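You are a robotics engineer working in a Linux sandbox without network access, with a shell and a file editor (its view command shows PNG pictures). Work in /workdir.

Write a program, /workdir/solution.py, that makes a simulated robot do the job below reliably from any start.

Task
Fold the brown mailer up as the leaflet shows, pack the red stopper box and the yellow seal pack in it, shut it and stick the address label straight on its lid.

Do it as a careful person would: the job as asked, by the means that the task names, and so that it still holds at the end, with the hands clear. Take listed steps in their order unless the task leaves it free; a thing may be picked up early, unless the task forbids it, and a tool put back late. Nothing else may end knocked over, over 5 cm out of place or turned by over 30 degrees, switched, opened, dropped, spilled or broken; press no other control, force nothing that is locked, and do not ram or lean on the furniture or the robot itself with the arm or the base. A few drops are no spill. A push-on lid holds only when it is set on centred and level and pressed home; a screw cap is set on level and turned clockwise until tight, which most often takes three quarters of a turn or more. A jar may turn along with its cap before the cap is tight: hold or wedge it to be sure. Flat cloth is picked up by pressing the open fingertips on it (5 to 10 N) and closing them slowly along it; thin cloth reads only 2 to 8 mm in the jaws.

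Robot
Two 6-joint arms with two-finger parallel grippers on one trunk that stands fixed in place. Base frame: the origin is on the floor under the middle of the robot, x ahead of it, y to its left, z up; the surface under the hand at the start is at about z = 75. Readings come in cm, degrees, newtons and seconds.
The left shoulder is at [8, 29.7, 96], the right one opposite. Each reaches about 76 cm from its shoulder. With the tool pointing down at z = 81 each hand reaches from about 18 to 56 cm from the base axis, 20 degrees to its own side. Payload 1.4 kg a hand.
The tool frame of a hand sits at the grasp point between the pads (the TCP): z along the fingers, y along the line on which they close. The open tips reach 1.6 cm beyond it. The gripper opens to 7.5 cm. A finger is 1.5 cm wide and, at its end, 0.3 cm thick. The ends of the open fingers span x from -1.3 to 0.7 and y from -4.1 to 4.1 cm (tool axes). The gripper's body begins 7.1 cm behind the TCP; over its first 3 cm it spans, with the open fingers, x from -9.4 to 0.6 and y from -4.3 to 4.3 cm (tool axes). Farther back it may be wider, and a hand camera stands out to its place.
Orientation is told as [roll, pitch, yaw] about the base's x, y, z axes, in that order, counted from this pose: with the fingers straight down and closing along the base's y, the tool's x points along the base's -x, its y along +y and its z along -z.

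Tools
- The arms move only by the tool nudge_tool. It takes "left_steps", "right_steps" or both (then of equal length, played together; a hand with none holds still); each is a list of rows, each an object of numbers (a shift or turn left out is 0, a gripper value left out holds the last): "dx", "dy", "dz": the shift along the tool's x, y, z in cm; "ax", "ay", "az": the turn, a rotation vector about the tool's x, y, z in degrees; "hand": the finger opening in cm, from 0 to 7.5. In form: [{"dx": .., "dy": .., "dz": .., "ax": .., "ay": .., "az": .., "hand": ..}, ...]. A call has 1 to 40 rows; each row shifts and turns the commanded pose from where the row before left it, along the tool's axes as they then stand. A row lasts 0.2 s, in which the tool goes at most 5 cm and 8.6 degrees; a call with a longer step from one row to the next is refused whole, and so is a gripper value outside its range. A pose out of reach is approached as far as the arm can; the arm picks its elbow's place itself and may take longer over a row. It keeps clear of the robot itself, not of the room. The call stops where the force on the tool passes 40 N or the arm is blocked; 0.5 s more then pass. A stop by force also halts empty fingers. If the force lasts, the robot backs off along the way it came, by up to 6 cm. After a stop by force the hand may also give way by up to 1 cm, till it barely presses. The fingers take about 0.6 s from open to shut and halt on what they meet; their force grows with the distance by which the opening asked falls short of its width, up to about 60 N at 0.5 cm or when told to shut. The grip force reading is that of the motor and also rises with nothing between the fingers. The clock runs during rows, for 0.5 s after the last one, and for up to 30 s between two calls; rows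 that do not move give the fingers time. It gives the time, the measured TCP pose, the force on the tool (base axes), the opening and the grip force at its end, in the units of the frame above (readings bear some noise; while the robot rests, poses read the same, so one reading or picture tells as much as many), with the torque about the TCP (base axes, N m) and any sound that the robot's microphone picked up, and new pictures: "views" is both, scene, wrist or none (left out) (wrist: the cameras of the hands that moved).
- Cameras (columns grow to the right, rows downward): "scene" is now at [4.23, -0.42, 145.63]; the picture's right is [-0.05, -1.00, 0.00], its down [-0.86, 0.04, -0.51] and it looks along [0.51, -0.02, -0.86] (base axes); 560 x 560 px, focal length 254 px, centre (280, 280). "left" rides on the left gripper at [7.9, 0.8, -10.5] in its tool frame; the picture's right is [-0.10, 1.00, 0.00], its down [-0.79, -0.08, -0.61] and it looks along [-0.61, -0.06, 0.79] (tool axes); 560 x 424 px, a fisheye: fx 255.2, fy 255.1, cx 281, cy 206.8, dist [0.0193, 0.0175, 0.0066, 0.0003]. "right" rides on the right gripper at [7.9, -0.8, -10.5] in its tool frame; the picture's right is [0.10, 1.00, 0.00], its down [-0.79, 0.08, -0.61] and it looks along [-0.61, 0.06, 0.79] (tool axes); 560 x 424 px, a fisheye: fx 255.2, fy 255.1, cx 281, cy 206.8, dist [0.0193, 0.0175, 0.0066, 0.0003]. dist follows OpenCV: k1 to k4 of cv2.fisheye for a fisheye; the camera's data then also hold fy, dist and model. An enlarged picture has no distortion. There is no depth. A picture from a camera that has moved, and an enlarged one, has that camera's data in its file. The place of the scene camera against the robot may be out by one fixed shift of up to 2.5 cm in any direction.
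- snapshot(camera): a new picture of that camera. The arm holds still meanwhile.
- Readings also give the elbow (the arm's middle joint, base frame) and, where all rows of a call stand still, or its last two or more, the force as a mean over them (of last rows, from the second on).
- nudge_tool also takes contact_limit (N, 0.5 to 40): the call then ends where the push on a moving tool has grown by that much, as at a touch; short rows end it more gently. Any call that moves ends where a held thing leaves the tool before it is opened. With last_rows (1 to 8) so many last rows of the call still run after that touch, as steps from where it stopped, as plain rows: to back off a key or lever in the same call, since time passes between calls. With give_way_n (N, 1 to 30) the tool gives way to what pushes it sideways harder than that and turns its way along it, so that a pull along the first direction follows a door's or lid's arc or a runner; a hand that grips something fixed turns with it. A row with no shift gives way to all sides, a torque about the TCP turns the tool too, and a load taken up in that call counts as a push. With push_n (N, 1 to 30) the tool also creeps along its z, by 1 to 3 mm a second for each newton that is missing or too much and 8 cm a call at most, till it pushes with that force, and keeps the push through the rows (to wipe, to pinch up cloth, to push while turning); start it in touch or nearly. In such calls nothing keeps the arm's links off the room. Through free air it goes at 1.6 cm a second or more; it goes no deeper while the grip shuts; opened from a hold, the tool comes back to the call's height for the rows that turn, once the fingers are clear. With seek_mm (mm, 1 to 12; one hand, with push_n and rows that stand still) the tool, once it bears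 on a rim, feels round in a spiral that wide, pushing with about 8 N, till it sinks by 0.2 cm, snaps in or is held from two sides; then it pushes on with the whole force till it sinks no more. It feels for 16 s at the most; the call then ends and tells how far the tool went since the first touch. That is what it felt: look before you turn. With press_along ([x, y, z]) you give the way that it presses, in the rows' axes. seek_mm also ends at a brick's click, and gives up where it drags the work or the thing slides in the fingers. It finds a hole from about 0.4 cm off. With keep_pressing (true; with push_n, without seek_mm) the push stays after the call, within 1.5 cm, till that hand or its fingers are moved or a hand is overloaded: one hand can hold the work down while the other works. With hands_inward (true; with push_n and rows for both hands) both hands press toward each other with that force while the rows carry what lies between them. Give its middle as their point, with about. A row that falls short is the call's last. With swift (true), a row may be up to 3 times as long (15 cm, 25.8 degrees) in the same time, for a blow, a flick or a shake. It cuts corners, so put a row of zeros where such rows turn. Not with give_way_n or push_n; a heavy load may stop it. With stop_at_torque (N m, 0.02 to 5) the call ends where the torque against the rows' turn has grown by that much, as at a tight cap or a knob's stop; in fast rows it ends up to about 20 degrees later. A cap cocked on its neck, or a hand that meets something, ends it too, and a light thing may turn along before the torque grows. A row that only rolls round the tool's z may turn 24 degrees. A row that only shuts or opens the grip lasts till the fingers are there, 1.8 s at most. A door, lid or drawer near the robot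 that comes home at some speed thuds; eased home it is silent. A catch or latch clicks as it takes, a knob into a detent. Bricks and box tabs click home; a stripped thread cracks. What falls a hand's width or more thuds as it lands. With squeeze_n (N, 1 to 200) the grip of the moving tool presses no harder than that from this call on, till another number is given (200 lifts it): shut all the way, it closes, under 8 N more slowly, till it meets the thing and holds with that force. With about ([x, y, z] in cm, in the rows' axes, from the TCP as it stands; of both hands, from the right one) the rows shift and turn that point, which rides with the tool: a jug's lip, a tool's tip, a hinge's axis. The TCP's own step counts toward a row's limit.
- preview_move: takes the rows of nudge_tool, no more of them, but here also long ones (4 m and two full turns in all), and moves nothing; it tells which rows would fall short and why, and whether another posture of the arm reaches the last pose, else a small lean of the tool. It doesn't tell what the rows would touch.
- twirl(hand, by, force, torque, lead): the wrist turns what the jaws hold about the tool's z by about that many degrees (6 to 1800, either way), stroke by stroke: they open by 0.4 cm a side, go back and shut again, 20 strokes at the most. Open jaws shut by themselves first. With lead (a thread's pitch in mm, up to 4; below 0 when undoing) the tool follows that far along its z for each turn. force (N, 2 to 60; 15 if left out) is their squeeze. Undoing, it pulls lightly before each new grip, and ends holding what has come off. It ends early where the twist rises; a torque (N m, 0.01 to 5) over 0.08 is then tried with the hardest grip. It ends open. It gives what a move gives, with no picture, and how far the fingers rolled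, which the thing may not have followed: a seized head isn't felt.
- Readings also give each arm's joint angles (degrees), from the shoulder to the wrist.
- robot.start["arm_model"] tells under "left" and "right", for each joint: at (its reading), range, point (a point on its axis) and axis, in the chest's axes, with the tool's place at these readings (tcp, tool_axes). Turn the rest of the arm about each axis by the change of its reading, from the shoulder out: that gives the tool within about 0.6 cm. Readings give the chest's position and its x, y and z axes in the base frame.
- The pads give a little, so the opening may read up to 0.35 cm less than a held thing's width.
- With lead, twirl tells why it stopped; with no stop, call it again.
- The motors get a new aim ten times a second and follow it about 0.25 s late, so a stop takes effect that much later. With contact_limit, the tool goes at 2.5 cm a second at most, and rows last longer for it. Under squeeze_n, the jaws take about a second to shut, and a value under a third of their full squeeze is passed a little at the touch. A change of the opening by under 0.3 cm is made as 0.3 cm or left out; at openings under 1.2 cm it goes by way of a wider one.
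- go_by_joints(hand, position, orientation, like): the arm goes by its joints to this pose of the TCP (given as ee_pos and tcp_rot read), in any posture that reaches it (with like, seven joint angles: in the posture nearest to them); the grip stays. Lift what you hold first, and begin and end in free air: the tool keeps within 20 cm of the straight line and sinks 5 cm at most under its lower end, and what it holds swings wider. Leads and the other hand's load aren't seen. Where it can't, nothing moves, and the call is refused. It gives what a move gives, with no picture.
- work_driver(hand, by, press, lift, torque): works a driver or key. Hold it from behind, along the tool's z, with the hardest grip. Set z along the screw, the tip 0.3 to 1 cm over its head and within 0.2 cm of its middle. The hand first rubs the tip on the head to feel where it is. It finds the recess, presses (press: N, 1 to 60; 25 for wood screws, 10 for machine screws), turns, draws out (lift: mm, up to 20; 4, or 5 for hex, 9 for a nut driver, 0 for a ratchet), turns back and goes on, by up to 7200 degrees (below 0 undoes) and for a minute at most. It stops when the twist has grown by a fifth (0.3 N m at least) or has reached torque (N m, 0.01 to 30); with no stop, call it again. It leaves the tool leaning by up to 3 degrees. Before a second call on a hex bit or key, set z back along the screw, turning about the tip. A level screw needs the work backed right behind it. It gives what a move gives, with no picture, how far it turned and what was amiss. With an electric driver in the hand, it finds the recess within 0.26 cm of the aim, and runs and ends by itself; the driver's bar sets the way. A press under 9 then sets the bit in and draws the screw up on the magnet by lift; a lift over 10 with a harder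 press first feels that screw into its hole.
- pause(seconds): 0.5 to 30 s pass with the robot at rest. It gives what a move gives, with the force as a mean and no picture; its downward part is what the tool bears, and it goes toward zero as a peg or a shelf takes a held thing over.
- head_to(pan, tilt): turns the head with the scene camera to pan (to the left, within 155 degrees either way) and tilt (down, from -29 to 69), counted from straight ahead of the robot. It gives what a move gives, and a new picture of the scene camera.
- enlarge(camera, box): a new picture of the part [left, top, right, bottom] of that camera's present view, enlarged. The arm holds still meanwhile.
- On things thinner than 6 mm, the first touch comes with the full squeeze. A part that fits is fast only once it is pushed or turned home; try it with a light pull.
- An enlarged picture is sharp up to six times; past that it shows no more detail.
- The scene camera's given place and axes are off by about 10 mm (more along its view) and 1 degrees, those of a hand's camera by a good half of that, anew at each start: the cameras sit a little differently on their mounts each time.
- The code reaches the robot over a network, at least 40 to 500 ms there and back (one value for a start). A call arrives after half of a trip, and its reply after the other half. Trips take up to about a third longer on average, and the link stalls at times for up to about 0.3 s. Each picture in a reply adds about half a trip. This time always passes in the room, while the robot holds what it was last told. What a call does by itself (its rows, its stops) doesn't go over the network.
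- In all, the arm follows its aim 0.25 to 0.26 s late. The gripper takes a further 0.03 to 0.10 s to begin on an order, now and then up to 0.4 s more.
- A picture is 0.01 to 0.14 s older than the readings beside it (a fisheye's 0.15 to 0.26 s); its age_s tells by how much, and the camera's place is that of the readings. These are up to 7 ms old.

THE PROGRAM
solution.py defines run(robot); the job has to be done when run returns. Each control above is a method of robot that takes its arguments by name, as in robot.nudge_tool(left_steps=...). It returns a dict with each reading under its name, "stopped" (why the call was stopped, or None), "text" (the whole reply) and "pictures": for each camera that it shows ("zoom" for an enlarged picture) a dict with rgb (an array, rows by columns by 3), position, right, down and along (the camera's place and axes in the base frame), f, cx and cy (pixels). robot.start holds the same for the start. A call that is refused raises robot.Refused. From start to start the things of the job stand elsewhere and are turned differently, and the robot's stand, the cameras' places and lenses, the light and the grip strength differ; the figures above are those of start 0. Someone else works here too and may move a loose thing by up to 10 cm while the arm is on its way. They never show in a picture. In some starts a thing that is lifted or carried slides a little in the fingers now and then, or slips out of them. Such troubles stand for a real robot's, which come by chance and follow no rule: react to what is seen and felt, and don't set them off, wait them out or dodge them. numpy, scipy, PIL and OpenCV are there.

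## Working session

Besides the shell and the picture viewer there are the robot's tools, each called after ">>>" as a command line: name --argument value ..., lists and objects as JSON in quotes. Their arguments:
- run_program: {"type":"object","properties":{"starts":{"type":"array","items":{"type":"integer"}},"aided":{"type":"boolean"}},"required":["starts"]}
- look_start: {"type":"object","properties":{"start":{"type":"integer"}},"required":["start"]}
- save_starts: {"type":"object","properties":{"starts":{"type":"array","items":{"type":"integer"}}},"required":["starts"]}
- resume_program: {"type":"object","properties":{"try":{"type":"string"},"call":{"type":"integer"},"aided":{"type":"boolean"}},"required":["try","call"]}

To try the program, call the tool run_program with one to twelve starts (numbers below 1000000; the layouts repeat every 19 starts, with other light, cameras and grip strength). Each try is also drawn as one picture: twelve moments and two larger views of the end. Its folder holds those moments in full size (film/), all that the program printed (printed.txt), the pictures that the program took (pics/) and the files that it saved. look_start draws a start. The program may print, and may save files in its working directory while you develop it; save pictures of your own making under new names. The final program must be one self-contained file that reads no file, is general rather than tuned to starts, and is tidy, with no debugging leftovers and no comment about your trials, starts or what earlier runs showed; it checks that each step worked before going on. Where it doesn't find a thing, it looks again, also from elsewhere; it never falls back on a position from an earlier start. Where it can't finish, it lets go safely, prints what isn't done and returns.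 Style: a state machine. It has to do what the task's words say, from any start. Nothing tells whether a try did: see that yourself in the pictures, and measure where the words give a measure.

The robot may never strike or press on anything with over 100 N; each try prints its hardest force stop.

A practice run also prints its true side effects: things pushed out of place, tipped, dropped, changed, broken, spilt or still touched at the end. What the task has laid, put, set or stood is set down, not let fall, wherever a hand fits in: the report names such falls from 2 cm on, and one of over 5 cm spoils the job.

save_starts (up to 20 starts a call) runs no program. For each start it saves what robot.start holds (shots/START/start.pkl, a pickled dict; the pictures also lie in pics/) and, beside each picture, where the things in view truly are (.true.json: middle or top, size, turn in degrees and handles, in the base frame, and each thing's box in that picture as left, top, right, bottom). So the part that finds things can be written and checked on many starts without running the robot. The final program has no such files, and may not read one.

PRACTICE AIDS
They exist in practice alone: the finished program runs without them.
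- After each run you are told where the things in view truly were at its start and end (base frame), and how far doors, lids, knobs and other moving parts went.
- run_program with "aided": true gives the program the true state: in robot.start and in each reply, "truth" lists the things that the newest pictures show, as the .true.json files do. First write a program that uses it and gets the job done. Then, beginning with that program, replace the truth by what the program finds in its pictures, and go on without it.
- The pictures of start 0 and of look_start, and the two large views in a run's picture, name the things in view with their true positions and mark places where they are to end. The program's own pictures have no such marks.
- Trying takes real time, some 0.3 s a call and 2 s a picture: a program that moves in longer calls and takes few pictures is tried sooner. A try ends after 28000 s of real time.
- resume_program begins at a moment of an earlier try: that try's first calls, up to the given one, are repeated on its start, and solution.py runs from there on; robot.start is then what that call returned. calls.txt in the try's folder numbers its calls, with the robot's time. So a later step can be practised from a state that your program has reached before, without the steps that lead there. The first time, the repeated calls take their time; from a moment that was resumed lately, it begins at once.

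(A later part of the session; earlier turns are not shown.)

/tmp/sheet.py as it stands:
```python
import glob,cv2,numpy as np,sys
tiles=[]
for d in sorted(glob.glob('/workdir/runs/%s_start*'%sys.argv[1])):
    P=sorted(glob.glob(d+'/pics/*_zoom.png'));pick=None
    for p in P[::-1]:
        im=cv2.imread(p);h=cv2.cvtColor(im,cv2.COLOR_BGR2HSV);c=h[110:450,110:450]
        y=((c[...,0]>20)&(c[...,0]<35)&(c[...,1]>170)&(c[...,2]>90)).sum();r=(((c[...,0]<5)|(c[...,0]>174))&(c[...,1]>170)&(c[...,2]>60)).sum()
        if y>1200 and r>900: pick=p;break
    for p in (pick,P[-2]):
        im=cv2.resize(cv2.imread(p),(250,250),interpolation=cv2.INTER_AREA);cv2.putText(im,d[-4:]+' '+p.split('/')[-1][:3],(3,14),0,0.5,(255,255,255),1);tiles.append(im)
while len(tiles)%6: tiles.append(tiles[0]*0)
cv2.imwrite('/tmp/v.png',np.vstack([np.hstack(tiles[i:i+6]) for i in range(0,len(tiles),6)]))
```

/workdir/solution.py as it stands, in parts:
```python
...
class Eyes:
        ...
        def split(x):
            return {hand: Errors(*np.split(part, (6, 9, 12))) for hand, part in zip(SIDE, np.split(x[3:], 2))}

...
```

```bash
cd /workdir; sed -i 's/for p in (pick,P\[-2\])/for p in (pick or P[-1],P[-2])/' /tmp/sheet.py; python /tmp/sheet.py 053; sed -n '/^Grasp = /,/^def packing_way/p' solution.py; grep -n '^SPARES' solution.py; sed -n '/    def admits/,/    def path/p' solution.py | head -40; sed -n '/^def spare_place/,/^# ----/p' solution.py; tail -n 4 runs/053_start1716/calls.txt
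```

```text
Grasp = namedtuple("Grasp", "lean back askew roll end")
GRASPS = sorted(itertools.starmap(Grasp, itertools.product(
    (30, 24, 38, 12, 0, -12, 45, 52), (0, 1, 2, 3), (0, 12, -12, 17, -17, 22, -22), (0, 10, -10), (0, 180))),
    key=lambda g: abs(g.lean - 30) / 10 + abs(g.askew) / 8 + abs(g.roll) / 4 + g.back ** 2 / 2.5)
PACKING = [g for g in GRASPS if 22 < g.lean < 42 and g.back == g.roll == 0 and abs(g.askew) < 15]


def corners(size, base=0.0):
    """The corners of a block about the middle of its underside."""
    return np.array(list(itertools.product((-0.5, 0.5), (-0.5, 0.5), (0, 1)))) * size + EZ * base


def item_points(item):
    return block_points(item.place, item.place[2], item.size)


def taking(grasp, place):
    """The open hand round an item that lies at place."""
    M = turn(EZ, place[2] + grasp.end)
    R = M @ turn(EZ, grasp.askew) @ turn(EY, -grasp.lean) @ turn(EX, grasp.roll) @ DOWN
    tip = put(EZ * (0.8 + 3.3 * abs(np.sin(np.radians(grasp.roll)))), place) - grasp.back * M[:, 0]
    return Pose(tip - R @ TIP, R, 7.5)


def setting(grasp, place, height=0.0):
    """The shut hand that has the item, squared by the jaws, at place and that high over the table."""
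    pose = taking(grasp._replace(askew=0, roll=0, end=0), place)
    return opened(shifted(pose, EZ * (height + 3.3 * abs(np.sin(np.radians(grasp.roll))))), 0)


def straddles(pose, item):
    """Whether the open fingers lie on both sides of the item, and cover enough of each."""
    length, width, height = item.size
    grid = np.mgrid[-length / 2:length / 2:0.25, 0:1, 0.1:height:0.25].reshape(3, -1).T
    for s in (1, -1):
        x, y, z = ((put(grid + EY * s * width / 2, item.place) - pose.p) @ pose.R).T
        covered = (z < 1.6) & (x < 0.6) & (x > z - 2.2)
        if covered.sum() < 20 or np.abs(y[covered]).max() > 3.45:
            return False
    return True


def find_grasp(room, item, points, choices, hands=("left",), doubt=-2.5):
    """The first hand and grasp that take the item without meeting any of the points.

    Where the arm would come near the robot's body, though less near than doubt, the robot is asked.
    """
    tree = cKDTree(points[points[:, 2] > TABLE + 0.7])
    for joints, hand, grasp in itertools.product((5, 2.5), hands, choices):
        pose = taking(grasp, item.place)
        way = (pose, shifted(pose, HOVER), shifted(pose, (joints - 2.5) / 3 * unit(pose.p - parking(hand).p)))
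        if not (all(room.admits(hand, p, 0.5, (joints, doubt)) for p in way) and straddles(pose, item)):
            continue
        centres, radii = pose_balls(hand, pose)
        if (tree.query(centres)[0] - radii).min() > -0.1:
            body = room.arms.spare(hand, pose)[1]
            if body > CLEAR_OF_BODY or room.arms.may_descend(hand, pose):
                return hand, grasp
            doubt = min(body + 0.2, CLEAR_OF_BODY)
    return None


def spare_places(room, item, hand, grasp, busy, points):
    """Places off the busy points where the item can be set down and taken for packing, roomy and near ones first."""
    tree, here = cKDTree(busy[:, :2]), item.place[:2]
    spots = sorted(itertools.product(np.arange(25, 68, 1.5), np.arange(14, 50, 1.5)),
                   key=lambda spot: np.linalg.norm(spot - here))
    for margin, spot in itertools.product((4, 2.5, 1.2), spots):
        if room.inside(spot) < 3 + margin / 2 or tree.query(spot)[0] < margin + 2.5:
            continue
        for yaw in heading(spot - vec(6, 30)) + vec(0, 20, -20, 40, -40):
            there = Item(vec(*spot, yaw), item.size)
            rim = item_points(there)
            if (tree.query(rim[:, :2])[0].min() > margin and room.clearance(rim) > 3
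                    and all(room.admits(hand, setting(grasp, there.place, z), 1, (6, CLEAR_OF_BODY)) for z in (0, 6))
                    and find_grasp(room, there, points, PACKING[:1], doubt=CLEAR_OF_BODY)):
                yield there
                break


def spare_place(room, item, other, choice, busy, box):
    """A spare place for the item, if possible one that leaves another for the other item."""
    def leaves_room(there):
        taken = item_points(there)
        return any(spare_places(room, other, "left", PACKING[0], np.vstack([busy, taken]), np.vstack([box, taken])))

    taken = item_points(other)
    places = spare_places(room, item, *choice, np.vstack([busy, taken]), np.vstack([box, taken]))
    first = next(places, None)
    return first and next(filter(leaves_room, itertools.chain([first], itertools.islice(places, 40))), first)


# ---- Finding things ----

GAZES = ((0, 62), (22, 56), (-22, 56), (0, 48))
UNFIXED = (np.eye(3), np.zeros(3))
Sighting = namedtuple("Sighting", "pose camera turn seen tip tint")
Errors = namedtuple("Errors", "skew offset mount_turn mount_shift")
USUAL_ERRORS = Errors(vec(0.5, 0.2, 0.3, 3.5, 2, 2), vec(0.15, 0.15, 0.12), vec(0.35, 0.35, 0.35), vec(0.45, 0.3, 0.45))


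def disc(radius):
    return cv2.getStructuringElement(cv2.MORPH_ELLIPSE, (2 * int(radius + 0.5) + 1,) * 2)


def ground(low, high, cell, height=0.0):
    """A grid of points over the table."""
    ticks = [np.arange(a, b, cell) for a, b in zip(low, high)]
    return np.stack(np.meshgrid(*ticks, [TABLE + height], indexing="ij"), -1)[:, :, 0]


def outside_of(outline, pixels):
    """How far each pixel lies outside the convex hull of the outline's points."""
    hull = outline[cv2.convexHull(outline.astype(np.float32), returnPoints=False)[:, 0]]
    normals = (np.roll(hull, -1, 0) - hull) @ vec((0, -1), (1, 0))
    normals /= np.linalg.norm(normals, axis=1, keepdims=True) + 1e-9
    return (pixels @ normals.T - (hull * normals).sum(1)).max(1)


def overlay(view, mask, points, corners_at, guesses):
    """Move a convex thing, from the best of the guesses, till it covers what the mask shows at the points.

    Gives its parameters and the share of overlap.
    """
    pixels, shown = view.project(points), view.sample(mask.astype(np.float32), points[None])[0]

    def cover(x, blur):
        return expit(-outside_of(view.project(corners_at(x)), pixels) / view.scale(points[0]) / blur)

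    x = min(guesses, key=lambda guess: np.abs(cover(guess, 0.3) - shown).sum())
    for blur in (0.3, 0.08):
        x = least_squares(lambda x: cover(x, blur) - shown, x, max_nfev=15, x_scale="jac").x
    covered = cover(x, 0.02)
    return x, np.minimum(covered, shown).sum() / max(np.maximum(covered, shown).sum(), 1)


def fingertip_seen(view, pose):
    """The direction (tool axes) in which a hand's camera shows the tip of the shut fingers."""
    corner, across = pose.p + pose.R @ LOW_CORNER, pose.R[:, 1]
    out = unit(np.cross(across, corner - view.position))
    out *= np.sign(out @ pose.R[:, 2])
    a, b = np.meshgrid(np.arange(-2.5, 1.5, 0.04), np.arange(-1.6, 1.61, 0.04), indexing="ij")
    shifts = a[..., None] * out + b[..., None] * across
    light = view.sample(view.light, corner + shifts)
    parts, _ = ndimage.label(light < np.percentile(light, (8, 70)).mean())
    finger = parts == np.bincount(parts[0][parts[0] > 0], minlength=1).argmax()
    top = np.flatnonzero(finger.any(1))[-4:]
    error = shifts[top][finger[top]].mean(0) + 0.06 * out
    return unit(corner + error - view.position) @ pose.R if np.linalg.norm(error) < 1.3 else None


def true_camera(hand, errors, reading, position):
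    """How a hand's camera, said to be at position, is truly turned against its data, and where it is."""
    p, R, _ = bent(hand, reading, errors.skew)
    return (R @ from_rotvec(errors.mount_turn) @ reading.R.T,
            p + errors.offset + R @ ((position - reading.p) @ reading.R + errors.mount_shift))


def sighting_misfit(hand, errors, sightings, origin, M):
    """How badly an arm's errors suit what is usual, and what its camera saw of a blank at origin, turned by M."""
    # Skewed joints or not, the motors tell the place of fingertips that point down in front of their shoulder.
    upright = Pose(vec(40, 30 * SIDE[hand], 85), turn(EY, -5) @ DOWN)
    p, R, _ = bent(hand, upright, errors.skew)
    off = p + errors.offset - upright.p + (R - upright.R) @ TIP + (0.1, 0, 0.07)
    misfits = [error / usual for error, usual in zip(errors._replace(offset=off), USUAL_ERRORS)]
    for one in sightings:
        T, position = true_camera(hand, errors, one.pose, one.camera)
        misfits += [(position - origin - M @ one.seen) / 0.2, rotvec(T.T @ M @ one.turn) / 0.35]
        if one.tip is not None:
            ray = LOW_CORNER - (one.camera - one.pose.p) @ one.pose.R - errors.mount_shift
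            misfits.append(np.cross(ray @ from_rotvec(errors.mount_turn), one.tip) / 0.12)
    return np.concatenate(misfits)


def colour_of(view, name):
    """How much each pixel has the item's colour, from 0 to 1."""
    red, yellow = np.moveaxis(view.hues, 2, 0)
    if name.startswith("red"):
        return np.clip((red - 1.2 * np.abs(yellow) - 0.03) / 0.25, 0, 1)
    return np.clip((yellow - 1.6 * np.abs(red) - 0.03) / 0.25, 0, 1)


def in_sight(view, grid, mailer):
    """Where neither the robot nor the mailer hides a grid of points."""
    points = grid.reshape(-1, 3)
    return (view.shows(points) & (mailer.first_hit(view.position, points)[1] < 0)).reshape(grid.shape[:2])


def coloured_spots(view, name, mailer, grid):
    """Points of the grid where small blobs have an item's colour, the clearest first."""
    colour = view.sample(colour_of(view, name), grid) * in_sight(view, grid, mailer)
    blobs = ndimage.gaussian_filter(colour, 3) - 1.5 * ndimage.gaussian_filter(colour, 12)
    peaks = (blobs == ndimage.maximum_filter(blobs, 17)) & (blobs > 0.01)
    return grid[peaks][np.argsort(-blobs[peaks])]


class Patch:
    """The piece of a picture round a spot where an item may be.

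    Glare can turn an item's top white, so it is known by its outline and by the colour of its sides.
    """
    CELL, HALF = 0.1, 14

    def __init__(self, view, name, centre, mailer):
        grid = ground(centre[:2] - self.HALF, centre[:2] + self.HALF - self.CELL / 2, self.CELL, 3)
        self.centre, self.eye, self.corner = vec(*centre[:2], 0), view.position, grid[0, 0]
        self.logs, self.colour = view.sample(view.logs, grid), view.sample(colour_of(view, name), grid)
        seen = ndimage.binary_erosion(in_sight(view, grid[2::5, 2::5], mailer), border_value=1)
        self.seen = np.kron(seen, np.ones((5, 5), np.float32))
        light = self.logs.mean(2)
        bright = np.clip((light - min(np.median(light) + 0.1, 5.3)) / 0.15, 0, 1)
        bright *= view.sample(view.brown, grid) < 0.7
        self.top = cv2.morphologyEx(np.maximum(self.colour, bright), cv2.MORPH_CLOSE, disc(5))

    def cells(self, points):
        rays = points - self.eye
        spots = self.eye[:2] + rays[..., :2] * (self.corner[2] - self.eye[2]) / rays[..., 2:]
        return tuple(np.clip((spots - self.corner[:2]) / self.CELL + 0.5, 0, len(self.seen) - 1).astype(int).T)

    def mean(self, values, cells, weights):
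        """The mean of what is seen, where that is at least half."""
        weights = np.broadcast_to(weights, values.T.shape)
        seen = self.seen[cells].T * weights
        return (values.T * seen).sum(1) / np.maximum(seen.sum(1), 0.5 * weights.sum(1) + 1e-6)

    def share(self, image, points, weights=1.0):
        cells = self.cells(points)
        return self.mean(image[cells], cells, weights)

    def edge(self, points, across, weights):
        inner, outer = self.cells(points - across), self.cells(points + across)
        change = np.abs(self.logs[inner] - self.logs[outer]).max(2)
        return self.mean(change / (change + 0.08), outer, weights)

    def likeness(self, size, spots, yaw, width):
        """How much the picture looks like a block with that yaw at each of the spots."""
        outline = np.c_[rectangle(-size[0] / 2, size[0] / 2, -size[1] / 2, size[1] / 2), np.zeros(4)] @ turn(EZ, yaw).T
        sides = [(np.linspace(a, b, int(np.linalg.norm(b - a) / 0.8) + 2)[1:-1], unit(np.cross(b - a, EZ)))
                 for a, b in zip(outline, np.roll(outline, -1, 0))]
        out = np.vstack([np.broadcast_to(normal, points.shape) for points, normal in sides])
        foot, up = np.vstack([points for points, _ in sides]) + spots[:, None] + EZ * TABLE, EZ * size[2]
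        facing = np.maximum(((self.eye - foot) * out).sum(2), 0)
        rim, inset = foot + (facing == 0)[..., None] * up, foot + up - (0.2 + width) * out
        edges = self.edge(np.hstack([rim, foot + up]), width * np.vstack([out, out]),
                          np.hstack([np.ones_like(facing), 0.4 * (facing > 0)]))
        coloured = np.maximum(self.share(self.colour, foot + up / 2, facing), self.share(self.colour, inset))
        return (edges * np.minimum(0.3 + coloured, 1) + 0.5 * (self.share(self.top, inset) - 1)
                - 0.3 * self.share(self.colour, rim + (0.3 + width) * out))

    def fit(self, sizes, widths=(0.4, 0.25, 0.25, 0.15)):
        """The item of one of these sizes that suits the picture best, and how well it does."""
        fits = []
        for i, size in enumerate(sizes):
            place, steps, turns = self.centre, np.arange(-4.8, 5, 0.6), np.arange(-90, 90, 10)
            for width in (0.4, *widths):
                spots = vec(*place[:2], 0) + [(a, b, 0) for a in steps for b in steps]
                worths = np.array([self.likeness(size, spots, place[2] + angle, width) for angle in turns])
                worths -= 0.005 * np.linalg.norm(spots - self.centre, axis=1)
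                j, k = np.unravel_index(worths.argmax(), worths.shape)
                place = vec(*spots[k, :2], place[2] + turns[j])
                steps, turns = np.linspace(-1.5, 1.5, 7) * width, np.linspace(-25, 25, 9) * width
            fits.append((Item(place, size), worths.max() - 0.1 * i))
        return max(fits, key=lambda fit: fit[1])


def lying(name):
    """An item's sizes when it lies flat and when it stands on its long side."""
    length, width, thickness = SIZES[name]
    return (length, width, thickness), (length, thickness, width)


class Eyes:
    """The cameras, and how to find the things of the job in their pictures."""

    def __init__(self, arms):
        self.arms, self.fix, self.tint, self.overview = arms, UNFIXED, None, None
        self.gaze, self.hand_cameras = GAZES[0], {}

    def view(self, picture):
        return View(picture, self.fix, self.arms.cover(), self.tint)

    def wide(self, gaze=None):
        pan, tilt = gaze or self.gaze
        picture = self.arms.call("head_to", pan=pan, tilt=tilt)["pictures"]["scene"]
        if self.tint is None:
            self.tint = View(picture, self.fix).tint
        self.overview = self.view(picture)
        return self.overview

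    def search(self, finder, *arguments):
        """Try a finder on a new wide picture and, if need be, with the head turned elsewhere."""
        for gaze in dict.fromkeys((self.gaze, *GAZES)):
            self.wide(gaze)
< truncated lines 295-458 >
... 0), label)[:2], label[2])
        beside = ndimage.binary_dilation(loose, disc(3))

        def parts_at(seeds):
            return np.isin(parts, np.flatnonzero(np.bincount(parts[seeds & (parts > 0)], minlength=1) > 20))

        table = parts_at(beside & (grid[..., 0] > blank.origin[0]))
        (front, right, _), (back, left, _) = np.percentile(grid[table], (0.2, 99.8), axis=0) + vec((-1,), (1,))
        beside |= round_about(put(corners(FEEDER), feeder), 5) & (grid[..., 0] < feeder[0])
        table |= parts_at(beside & (grid[..., 0] > front + 2))
        right = min(right, grid[table][:, 1].min())
        for item in items:
            loose |= round_about(put(corners(item.size), item.place), 3)
        unknown = ~(table | loose | round_about(put(corners(FEEDER), feeder), 2.5))
        unknown &= view.shows(grid.reshape(-1, 3)).reshape(table.shape) & (grid[..., 0] > front + 3)
        unknown = ndimage.binary_opening(unknown & (grid[..., 1] < left - 3) & (grid[..., 0] < back), disc(5))
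        rim = unknown & ~ndimage.binary_erosion(unknown, disc(1)) & (np.indices(unknown.shape).sum(0) % 2 == 0)
        low = ndimage.binary_dilation(red > 0.6, disc(14))
        fixed = [block_points(feeder, feeder[2], FEEDER), put(corners(LABEL, FEEDER[2]), label)]
        fixed += [grid[rim & (~low | (z < 4))] + EZ * z for z in np.arange(0, 26, 1.75)]
        return Room(self.arms, rectangle(front, back, right, left), np.vstack(fixed))


# ---- The hands' strokes ----

# A stroke is a speed (cm a row) and the poses that a hand passes at that speed.
CREASE = 1.6
EAR = 8.5
HINGE = vec(6.25, 0, 7.2)
LID, TUCK = 12.0, 6.56
BITE = 1.85  # how far in from its free end the label is pinched
SEATS = {"yellow seal pack": -3.3, "red stopper box": 3.1}
POSTURES = (((38, 8, 10), (0, 30, 15)), ((33, 12, 10), (-60, 0, 0)), ((40, 10, 12), (90, 25, 0)),
            ((36, 10, 10), (0, 0, 22)), ((30, 4, 12), (0, 20, 0)))
LOOKOUTS = (((54, 33, 23), (40, 20, 23)), ((38, 33, 25), (0, 0, 15)))


def poses_of(strokes):
    return [pose for _, way in strokes for pose in way]


def arc(radius, angle, behind=0.0):
    """A point on a panel raised by angle, or that far behind its face: how far along the table, and how high."""
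    a = np.radians(angle)
    return vec(radius * np.cos(a) + behind * np.sin(a), radius * np.sin(a) - behind * np.cos(a))


def hold_down(side, spot, lean, force, height=1.5):
    """The shut fingertips press on the flat card."""
    above, near, on = (side.tip((*spot, z), lean) for z in (9, height, CARD))
    return [(3, [above, near]), (0.6, [on, side.tip((*spot, CARD), lean, force=(0, 0, -force))])]


def peg(hand, pair, place, out=0.0, height=0.0, down=0.0):
    """One of two fingertips that stand in a pair of notches of the flat blank."""
    spot = peg_spot(pair[hand == "right"], place, out) + height * EZ
    return pushing(hand, peg_pose(hand, spot), -down * EZ, spot)


def sliding_peg(hand, pair, place, came_from):
    """That fingertip slides over the table into its notch, and presses lightly toward the other one."""
    spot, other = (peg_spot(pair[hand == name], place) for name in ("right", "left"))
    force = 4.5 * unit(spot - came_from + 1e-6) + 1.2 * unit(other - spot) - 5 * EZ
    return pushing(hand, peg_pose(hand, spot), force, spot)


def peg_entry(hand, pair, place):
    outside = peg_spot(pair[hand == "right"], place, 2.5)
    return [(2, [peg(hand, pair, place, 2.5, height) for height in (5, 1.3)]),
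            (0.6, [peg(hand, pair, place, 2.5, down=5), sliding_peg(hand, pair, place, outside)])]


def peg_drag(hand, pair, places):
    return [sliding_peg(hand, pair, b, peg_spot(pair[hand == "right"], a)) for a, b in zip(places, places[1:])]


def peg_exit(hand, pair, place):
    return [peg(hand, pair, place, 1, down=1), peg(hand, pair, place, 1.5, 2), peg(hand, pair, place, 1.5, 7)]


def ear_hold(side, lean):
    return hold_down(side, (EAR, 5.5), (0, 15, lean), 15)


def ear_lift(side, lean, drag=5.0):
    """The outer fingertip comes along the table against a back ear's edge and drags it up."""
    def finger(w, z, out=7, force=None):
        return side.tip((EAR, w, z), (0, out, lean), 7.5, 1, force)

    rising = [finger(*arc(5.6, a) + (9.48, 0.3), 7 - 0.6 * a, (0, *arc(-drag, a, -1))) for a in range(7, 43, 7)]
    return [(3, [finger(16.4, 9), finger(16.4, 1.3)]),
            (0.5, [finger(16.4, 0, force=(0, 0, -3)), finger(15.1, 0, force=(0, -drag, -3))]),
            (0.6, rising),
            (3, [finger(15.2, 5, -15), finger(17, 6), side.tip((EAR, 17.3, 4), (0, 35, lean))])]


def ear_fold(side, lean):
    """The shut fingertips go under a lifted back ear and lay it over flat, so that it springs back upright."""
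    def tip(w, z, out=35, force=None):
        return side.tip((EAR, w, z), (0, out, lean), force=force)

    over = [tip(*arc(4.2, a, 0.3) + (9.48, 0.12), 35 - max(0, a - 110) / 2, (0, *arc(0, a, -1.5)))
            for a in range(20, 171, 15)]
    return [(3, [tip(17.3, 4), tip(16.6, 1.2)]),
            (1, [tip(16, 0.3), tip(13.7, 0.4), *over, *[tip(5.5, 0.8, 5, (0, 0, -3))] * 3]),
            (1.5, [tip(6, 3, 5), tip(9, 5, 10), tip(11, 9, 10)])]


def ear_grip(side, lean=25, wall=0):
    """The hand round an upright back ear, with the back wall at that angle."""
    u, z = arc(4.2, wall, -4.0)
    return Pose(side.at(6.15 + u, 9.48, z + 0.12), side.tool(0, 0, lean), 0)


def wall_grip(side):
    """The hand round a finished side wall."""
    return side.tip((0, 9.5, 3), (0, 0, 32))


def from_above(pose):
    return [opened(shifted(pose, 6 * EZ), 4), opened(pose, 4)]


def nose_up(side, pose):
    """Where a hand that holds a back ear has lifted the front wall off the table."""
    return swung(pose, side.at(13, 0, 0), turn(side.M @ EY, 12))


def wall_finger(side, u, z, force=None, back=45):
    return side.tip((u, 2, z), (90, 0, back, 20), 7.5, -1, force)


def wall_scoop(side):
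    under = [wall_finger(side, u, z, back=back) for u, z, back in ((-13.5, 1.5, 38), (-11, 1.5, 45), (-9.1, 1.7, 45))]
    return [(3, [wall_finger(side, -14.7, 7, back=38)]), (1, under)]


def wall_prop(side):
    """The finger under the front wall's edge stands its ground while the base is pressed down."""
    return [wall_finger(side, -9.1, 1.7, force) for force in ((0.7, 0, 1), (2.6, 0, 4.3))]


def front_hold(side):
    return hold_down(side, (-1.5, 5), (25, 25, 8), 18, 2.5)


def base_hold(side):
    return hold_down(side, (3, 3), (25, 24, 4), 20)


def wall_push(side, angle, radius=5.5, force=CREASE * 19 / 5.5, gap=0.0):
    """The near finger on the outer face of the front wall, which stands at angle."""
    (u, z), (fu, fz) = arc(radius, angle, gap + 0.3 + 1.2 * max(0, 1 - angle / 75)), arc(0, angle, -force)
    return wall_finger(side, -6.15 - u, z + 0.12, (-fu, 0, fz))


def wall_start(side):
    """The finger under the front wall gives its crease a first bend."""
    return [(1, [wall_push(side, angle) for angle in (35, 48, 60, 75, 85, 85, 85)]),
            (1.5, [wall_push(side, angle, force=0) for angle in (60, 42)] + [wall_push(side, 36, force=0, gap=1)])]


def wall_fold(side, start, again=False):
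    """The near finger lays the front wall over from start, presses it and lets it spring back."""
    over = [wall_push(side, angle) for angle in range(45, 136, 15) if angle > start]
    away = [wall_finger(side, u, z) for u, z in ((-2, 3), (-5, 5.5), (-8, 8))]
    return [(1, [wall_push(side, start, force=0, gap=1.5)] + over),
            (0.6, [wall_push(side, 162, 6, 25)] * 26 if again else [wall_push(side, 160, 6, 20)] * 12),
            (1.5, away + [side.tip((-8, 10, 13), (90, 20, 10), 7.5, -1)])]


def front_ear_fold(side, start):
    """The fingers gather a front ear from start, lay it against the front wall and bring it back square."""
    def pinch(angle, opening=0, radius=3.7, ahead=0, z=3.8):
        pose = side.tip((ahead - 6.15, 9.48 + radius, z), (-90, 0, 0), opening)
        return swung(pose, side.at(-6.15, 9.48, 0), turn(EZ, -side.sign * angle))

    gather = ((6, 2.8, -1.4), (4.5, 3, -1), (3, 3.3, -0.5), (1.5, 3.6, 0), (0, 3.7, 0), (0, 3.7, 0))
    back = [pinch(angle) for angle in (145, 125, 105, 77, 88)]
    return [(3, [pinch(start, 7.5, 2.7, -1.8, 10), pinch(start, 7.5, 2.7, -1.8)]),
            (1, [pinch(start, *step) for step in gather]),
            (1, [pinch(angle) for angle in np.linspace(start, 161, 11)] + [pinch(161)] * 3),
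            (1.5, back + [pinch(88, 3), pinch(88, 3, z=9)])]


def back_wall_at(side, grip, start, angle, down=6.0, slide=0.0):
    """The hand that took a back ear with the wall at start, once it has the wall at angle and the base held down."""
    hinge = side.at(6.15 + slide, 9.48, 0.12)
    pose = swung(shifted(grip, side.along(slide, 0, 0)), hinge, turn(side.M @ -EY, angle - start))
    lever = CREASE * 19 * min(1, angle / 14) / down
    return pushing(side.hand, pose, side.along(1.5 * (slide > 0), 0, -down), hinge - side.along(lever, 0, 0))


def leaned(side, pose, angle):
    """Where a hand that holds the mailer has lifted its other side by angle."""
    return swung(pose, side.at(0, 9.8, 0), turn(side.M @ EX, -side.sign * angle))


def ear_nudge(side, u):
    """The shut fingertips push in an upright ear that stands out over the side flap."""
    def tip(w, z, force=None):
        return side.tip((u, w, z), (0, 0, 38), force=force)

    return [(3, [tip(13.2, 11), tip(13.2, 3.5)]), (0.8, [tip(9, 3.5, (0, -3, 0))]), (2, [tip(12, 3.5), tip(12, 11)])]


def side_scoop(side):
    above, down, under = (side.tip((-0.5, w, z), (0, 40, 15)) for w, z in ((27, 8), (26, 2.5), (22.4, 3)))
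    return [(3, [above]), (1.5, [down, under])]


def side_roll(side):
    """The inner finger raises a side flap and turns it over the ears while the outer one keeps the wall upright."""
    rising = ((19.7, 7.4, 42, 2, 0.7, 0.7), (15.8, 10.5, 45, 5, 1.3, 0), (12, 11.3, 45, 6.7, 1.5, -0.5),
              (8.7, 11, 45, 6.7, 1.7, -1))
    way = [side.tip((-0.5, w, z), (0, out, 32), opening, -1, (0, -inward, up))
           for w, z, out, opening, inward, up in rising]
    way += [side.tip((-0.5, 10, z), (0, out, 32), opening, 1, (0, -4, -2))
            for z, out, opening in ((5.2, 45, 6.7), (5, 27, 6.1), (4.4, 8, 5.4))]
    return [(1, way)]


def side_straddle(side):
    """The open fingers come down on both sides of a wall that is rolled already."""
    return [(1.5, [side.tip((-0.5, 8.8, z), (0, 0, 32), 6) for z in (11, 4.4)])]


def side_clinch(side):
    """The fingers slide down both faces of the rolled wall and shut on it, low down."""
    down = [side.tip((u, 10, z), (0, 0, back), opening, 1, (0, -2, -3))
            for u, z, back, opening in ((-0.5, 3, 32, 4.8), (1.5, 1.7, 38, 4.6))]
    closing = [side.tip((1.5, 10, 1.9), (0, 0, 38), opening, 1) for opening in (3.5, 2.5, 1.5)]
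    return [(0.8, down), (0.5, closing + [side.tip((1.5, 9.5, 1.9), (0, 0, 38))])]


def palm(side, force, opening=0, z=1.2):
    """The gripper's body presses on the top of a side wall."""
    pose = side.tip((1.5, 9.5, z), (0, 0, 38), opening)
    return pushing(side.hand, pose, -force * EZ, pose.p + pose.R @ vec(0.6, 0, -7.1))


def packing_way(grasp, place, v):
871:SPARES = ((6, 0.5), (3, -0.2), (0, -1.2))  # roomy to tight: degrees to a joint's limit, cm to the robot's body
    def admits(self, hand, pose, margin=1.0, spare=(4, -0.3)):
        return all(np.greater(self.arms.spare(hand, pose), spare)) and self.clearance(*pose_balls(hand, pose)) > margin

    def allows(self, needs, spare=(4, -0.3)):
        """Whether each hand can take its poses while the other one stands at the last of its own."""
        checks = [(hand, pose) for hand, poses, _ in needs for pose in poses]
        checks += [(OTHER[hand], pose) for hand, _, other in needs for pose in other]
        return (all(self.arms.joints(hand, pose)[1] > spare[0] for hand, pose in checks)
                and all(self.admits(hand, pose, 1, spare) for hand, pose in checks)
                and all(gaps(pose_balls(hand, pose), pose_balls(OTHER[hand], other[-1])).min() > ARM_GAP
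                        for hand, poses, other in needs if other for pose in poses))

    def choose(self, ways, needs, place):
        """The first of the ways to do a step whose needs are met at place; one with room to spare if there is any."""
        return next((way for spare in SPARES for way in ways if self.allows(needs(*way, place), spare)), None)

    def station(self, wish, card, needs, ways=((),)):
        """The place nearest the wish where the mailer has room and the needs of one of the ways are met."""
        nearest = STATIONS[np.argsort(np.linalg.norm((STATIONS - wish) * (1, 1, 0.5), axis=1), kind="stable")]
        free = (place for place in nearest[:1200] if self.takes(card, place, 1.5))
        for spare, count, places in zip(SPARES, (250, 800, 1200), itertools.tee(free, len(SPARES))):
            for place in itertools.islice(places, count):
                if any(self.allows(needs(*way, place), spare) for way in ways):
                    return place
        raise Trouble("found no room to work on the mailer")

    def path(self, card, start, goal, hand, grip):
def spare_places(room, item, hand, grasp, busy, points):
    """Places off the busy points where the item can be set down and taken for packing, roomy and near ones first."""
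    tree, here = cKDTree(busy[:, :2]), item.place[:2]
    spots = sorted(itertools.product(np.arange(25, 68, 1.5), np.arange(14, 50, 1.5)),
                   key=lambda spot: np.linalg.norm(spot - here))
    for margin, spot in itertools.product((4, 2.5, 1.2), spots):
        if room.inside(spot) < 3 + margin / 2 or tree.query(spot)[0] < margin + 2.5:
            continue
        for yaw in heading(spot - vec(6, 30)) + vec(0, 20, -20, 40, -40):
            there = Item(vec(*spot, yaw), item.size)
            rim = item_points(there)
            if (tree.query(rim[:, :2])[0].min() > margin and room.clearance(rim) > 3
                    and all(room.admits(hand, setting(grasp, there.place, z), 1, (6, CLEAR_OF_BODY)) for z in (0, 6))
                    and find_grasp(room, there, points, PACKING[:1], doubt=CLEAR_OF_BODY)):
                yield there
                break


def spare_place(room, item, other, choice, busy, box):
    """A spare place for the item, if possible one that leaves another for the other item."""
    def leaves_room(there):
        taken = item_points(there)
        return any(spare_places(room, other, "left", PACKING[0], np.vstack([busy, taken]), np.vstack([box, taken])))

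    taken = item_points(other)
    places = spare_places(room, item, *choice, np.vstack([busy, taken]), np.vstack([box, taken]))
    first = next(places, None)
    return first and next(filter(leaves_room, itertools.chain([first], itertools.islice(places, 40))), first)


# ---- Finding things ----
401 640.0 s preview_move
402 640.4 s preview_move
403 640.7 s preview_move
404 641.7 s preview_move
```

View /tmp/v.png

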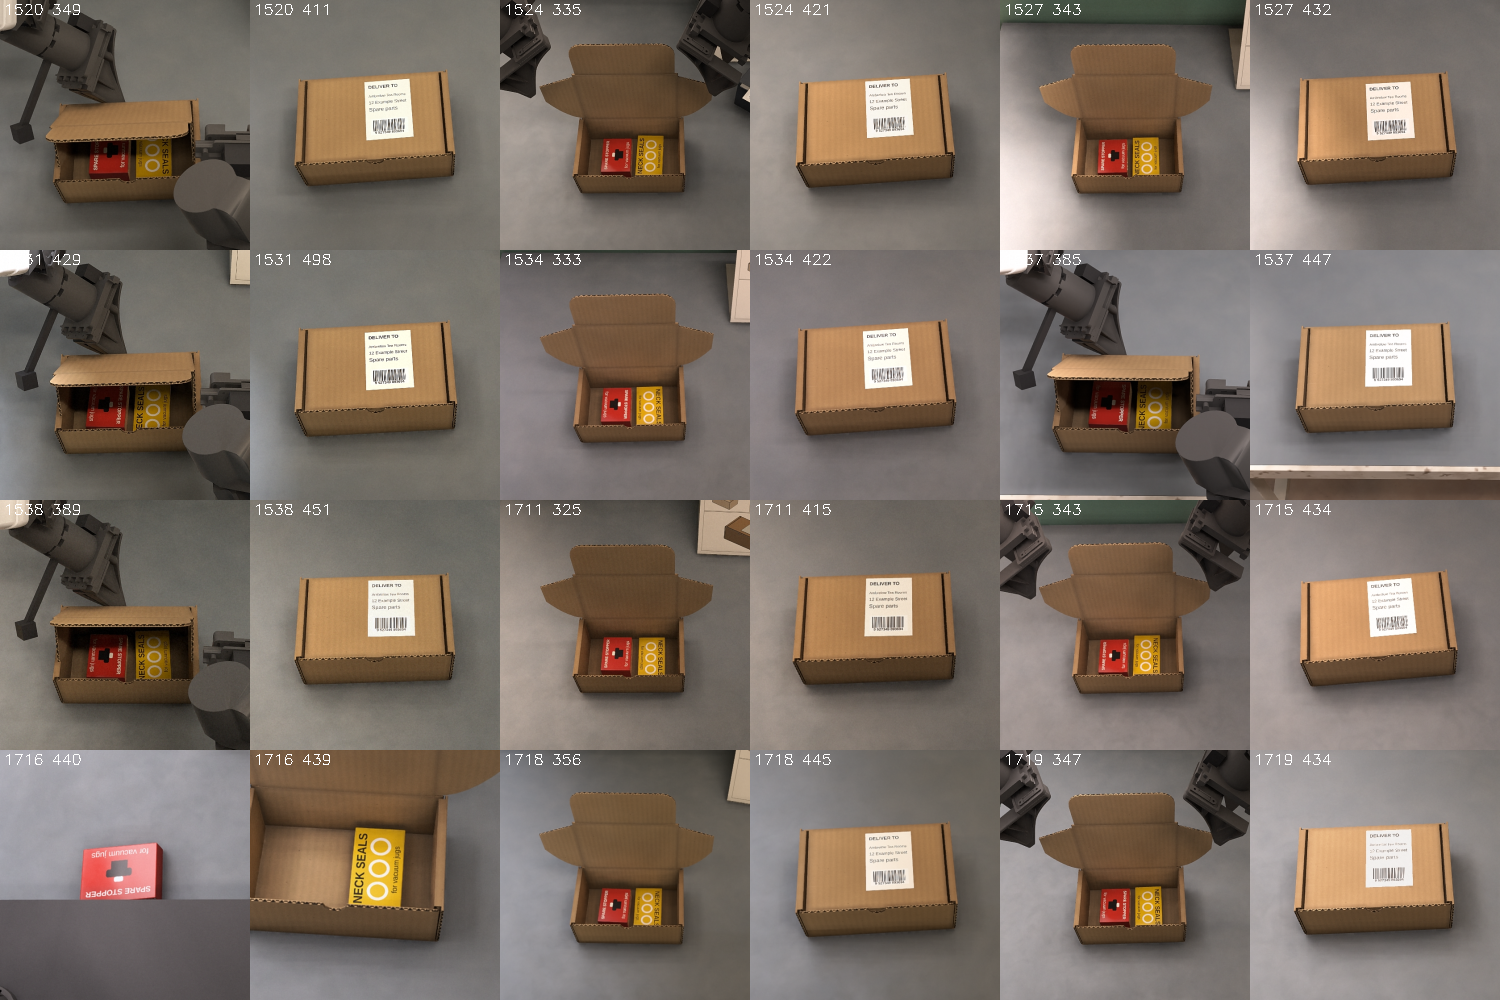

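```bash
cd /workdir; cmp solution.py runs/053_start1719/solution.py && cmp solution.py runs/052_start1521/solution.py && echo same; python - <<'EOF'
import glob,cv2,numpy as np
def red(p):
    h=cv2.cvtColor(cv2.imread(p),cv2.COLOR_BGR2HSV);return (((h[...,0]<5)|(h[...,0]>174))&(h[...,1]>130)&(h[...,2]>50))[120:440,120:440].sum()
A=[p for p in sorted(glob.glob('runs/053_start1716/pics/*_zoom.png')) if red(p)>6000][:8]
B=[p for p in sorted(glob.glob('runs/053_start1531/pics/*.png')) if int(p.split('/')[-1][:3])>300 and red(p)>(5000 if 'zoom' in p else 300) and 'scene' not in p][:12]
T=[]
for p in A+B:
    im=cv2.resize(cv2.imread(p),(200,200),interpolation=cv2.INTER_AREA);cv2.putText(im,p.split('/')[1][-4:]+' '+p.split('/')[-1][:8],(3,14),0,0.5,(255,255,255),1);T.append(im)
while len(T)%7: T.append(T[0]*0)
cv2.imwrite('/tmp/v.png',np.vstack([np.hstack(T[i:i+7]) for i in range(0,len(T),7)]))
EOF
grep -i -n 'stop' runs/053_start1531/calls.txt | head -3
```

```text
same
```

View /tmp/v.png

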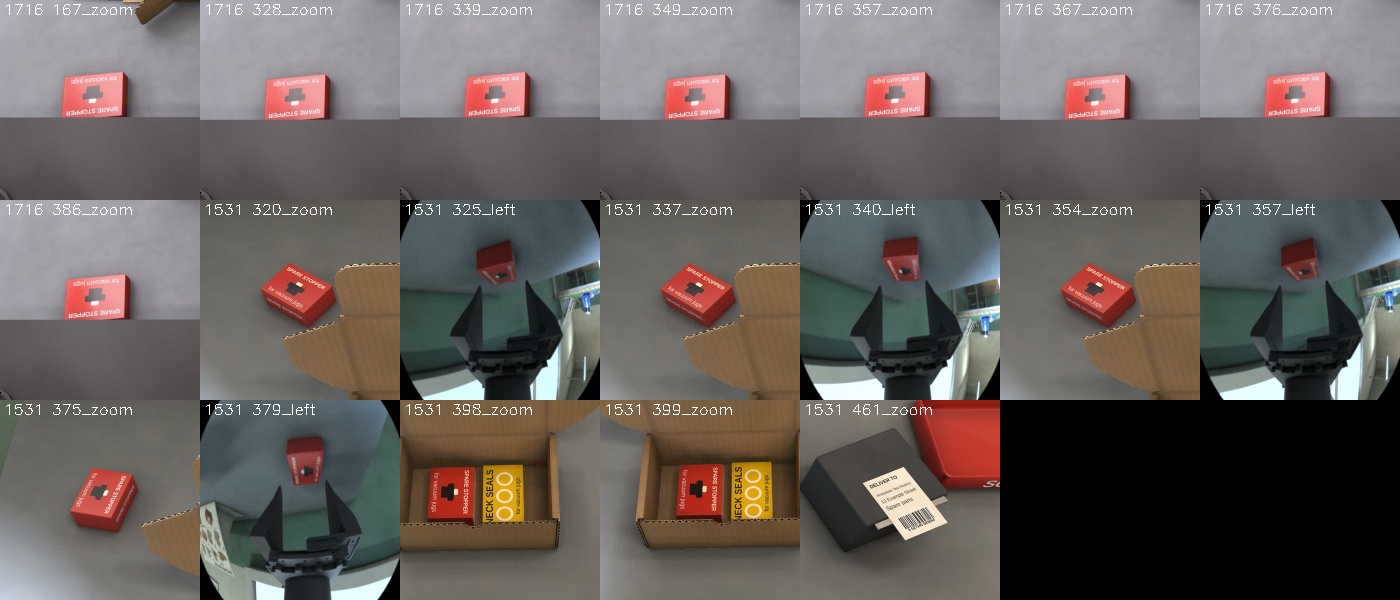

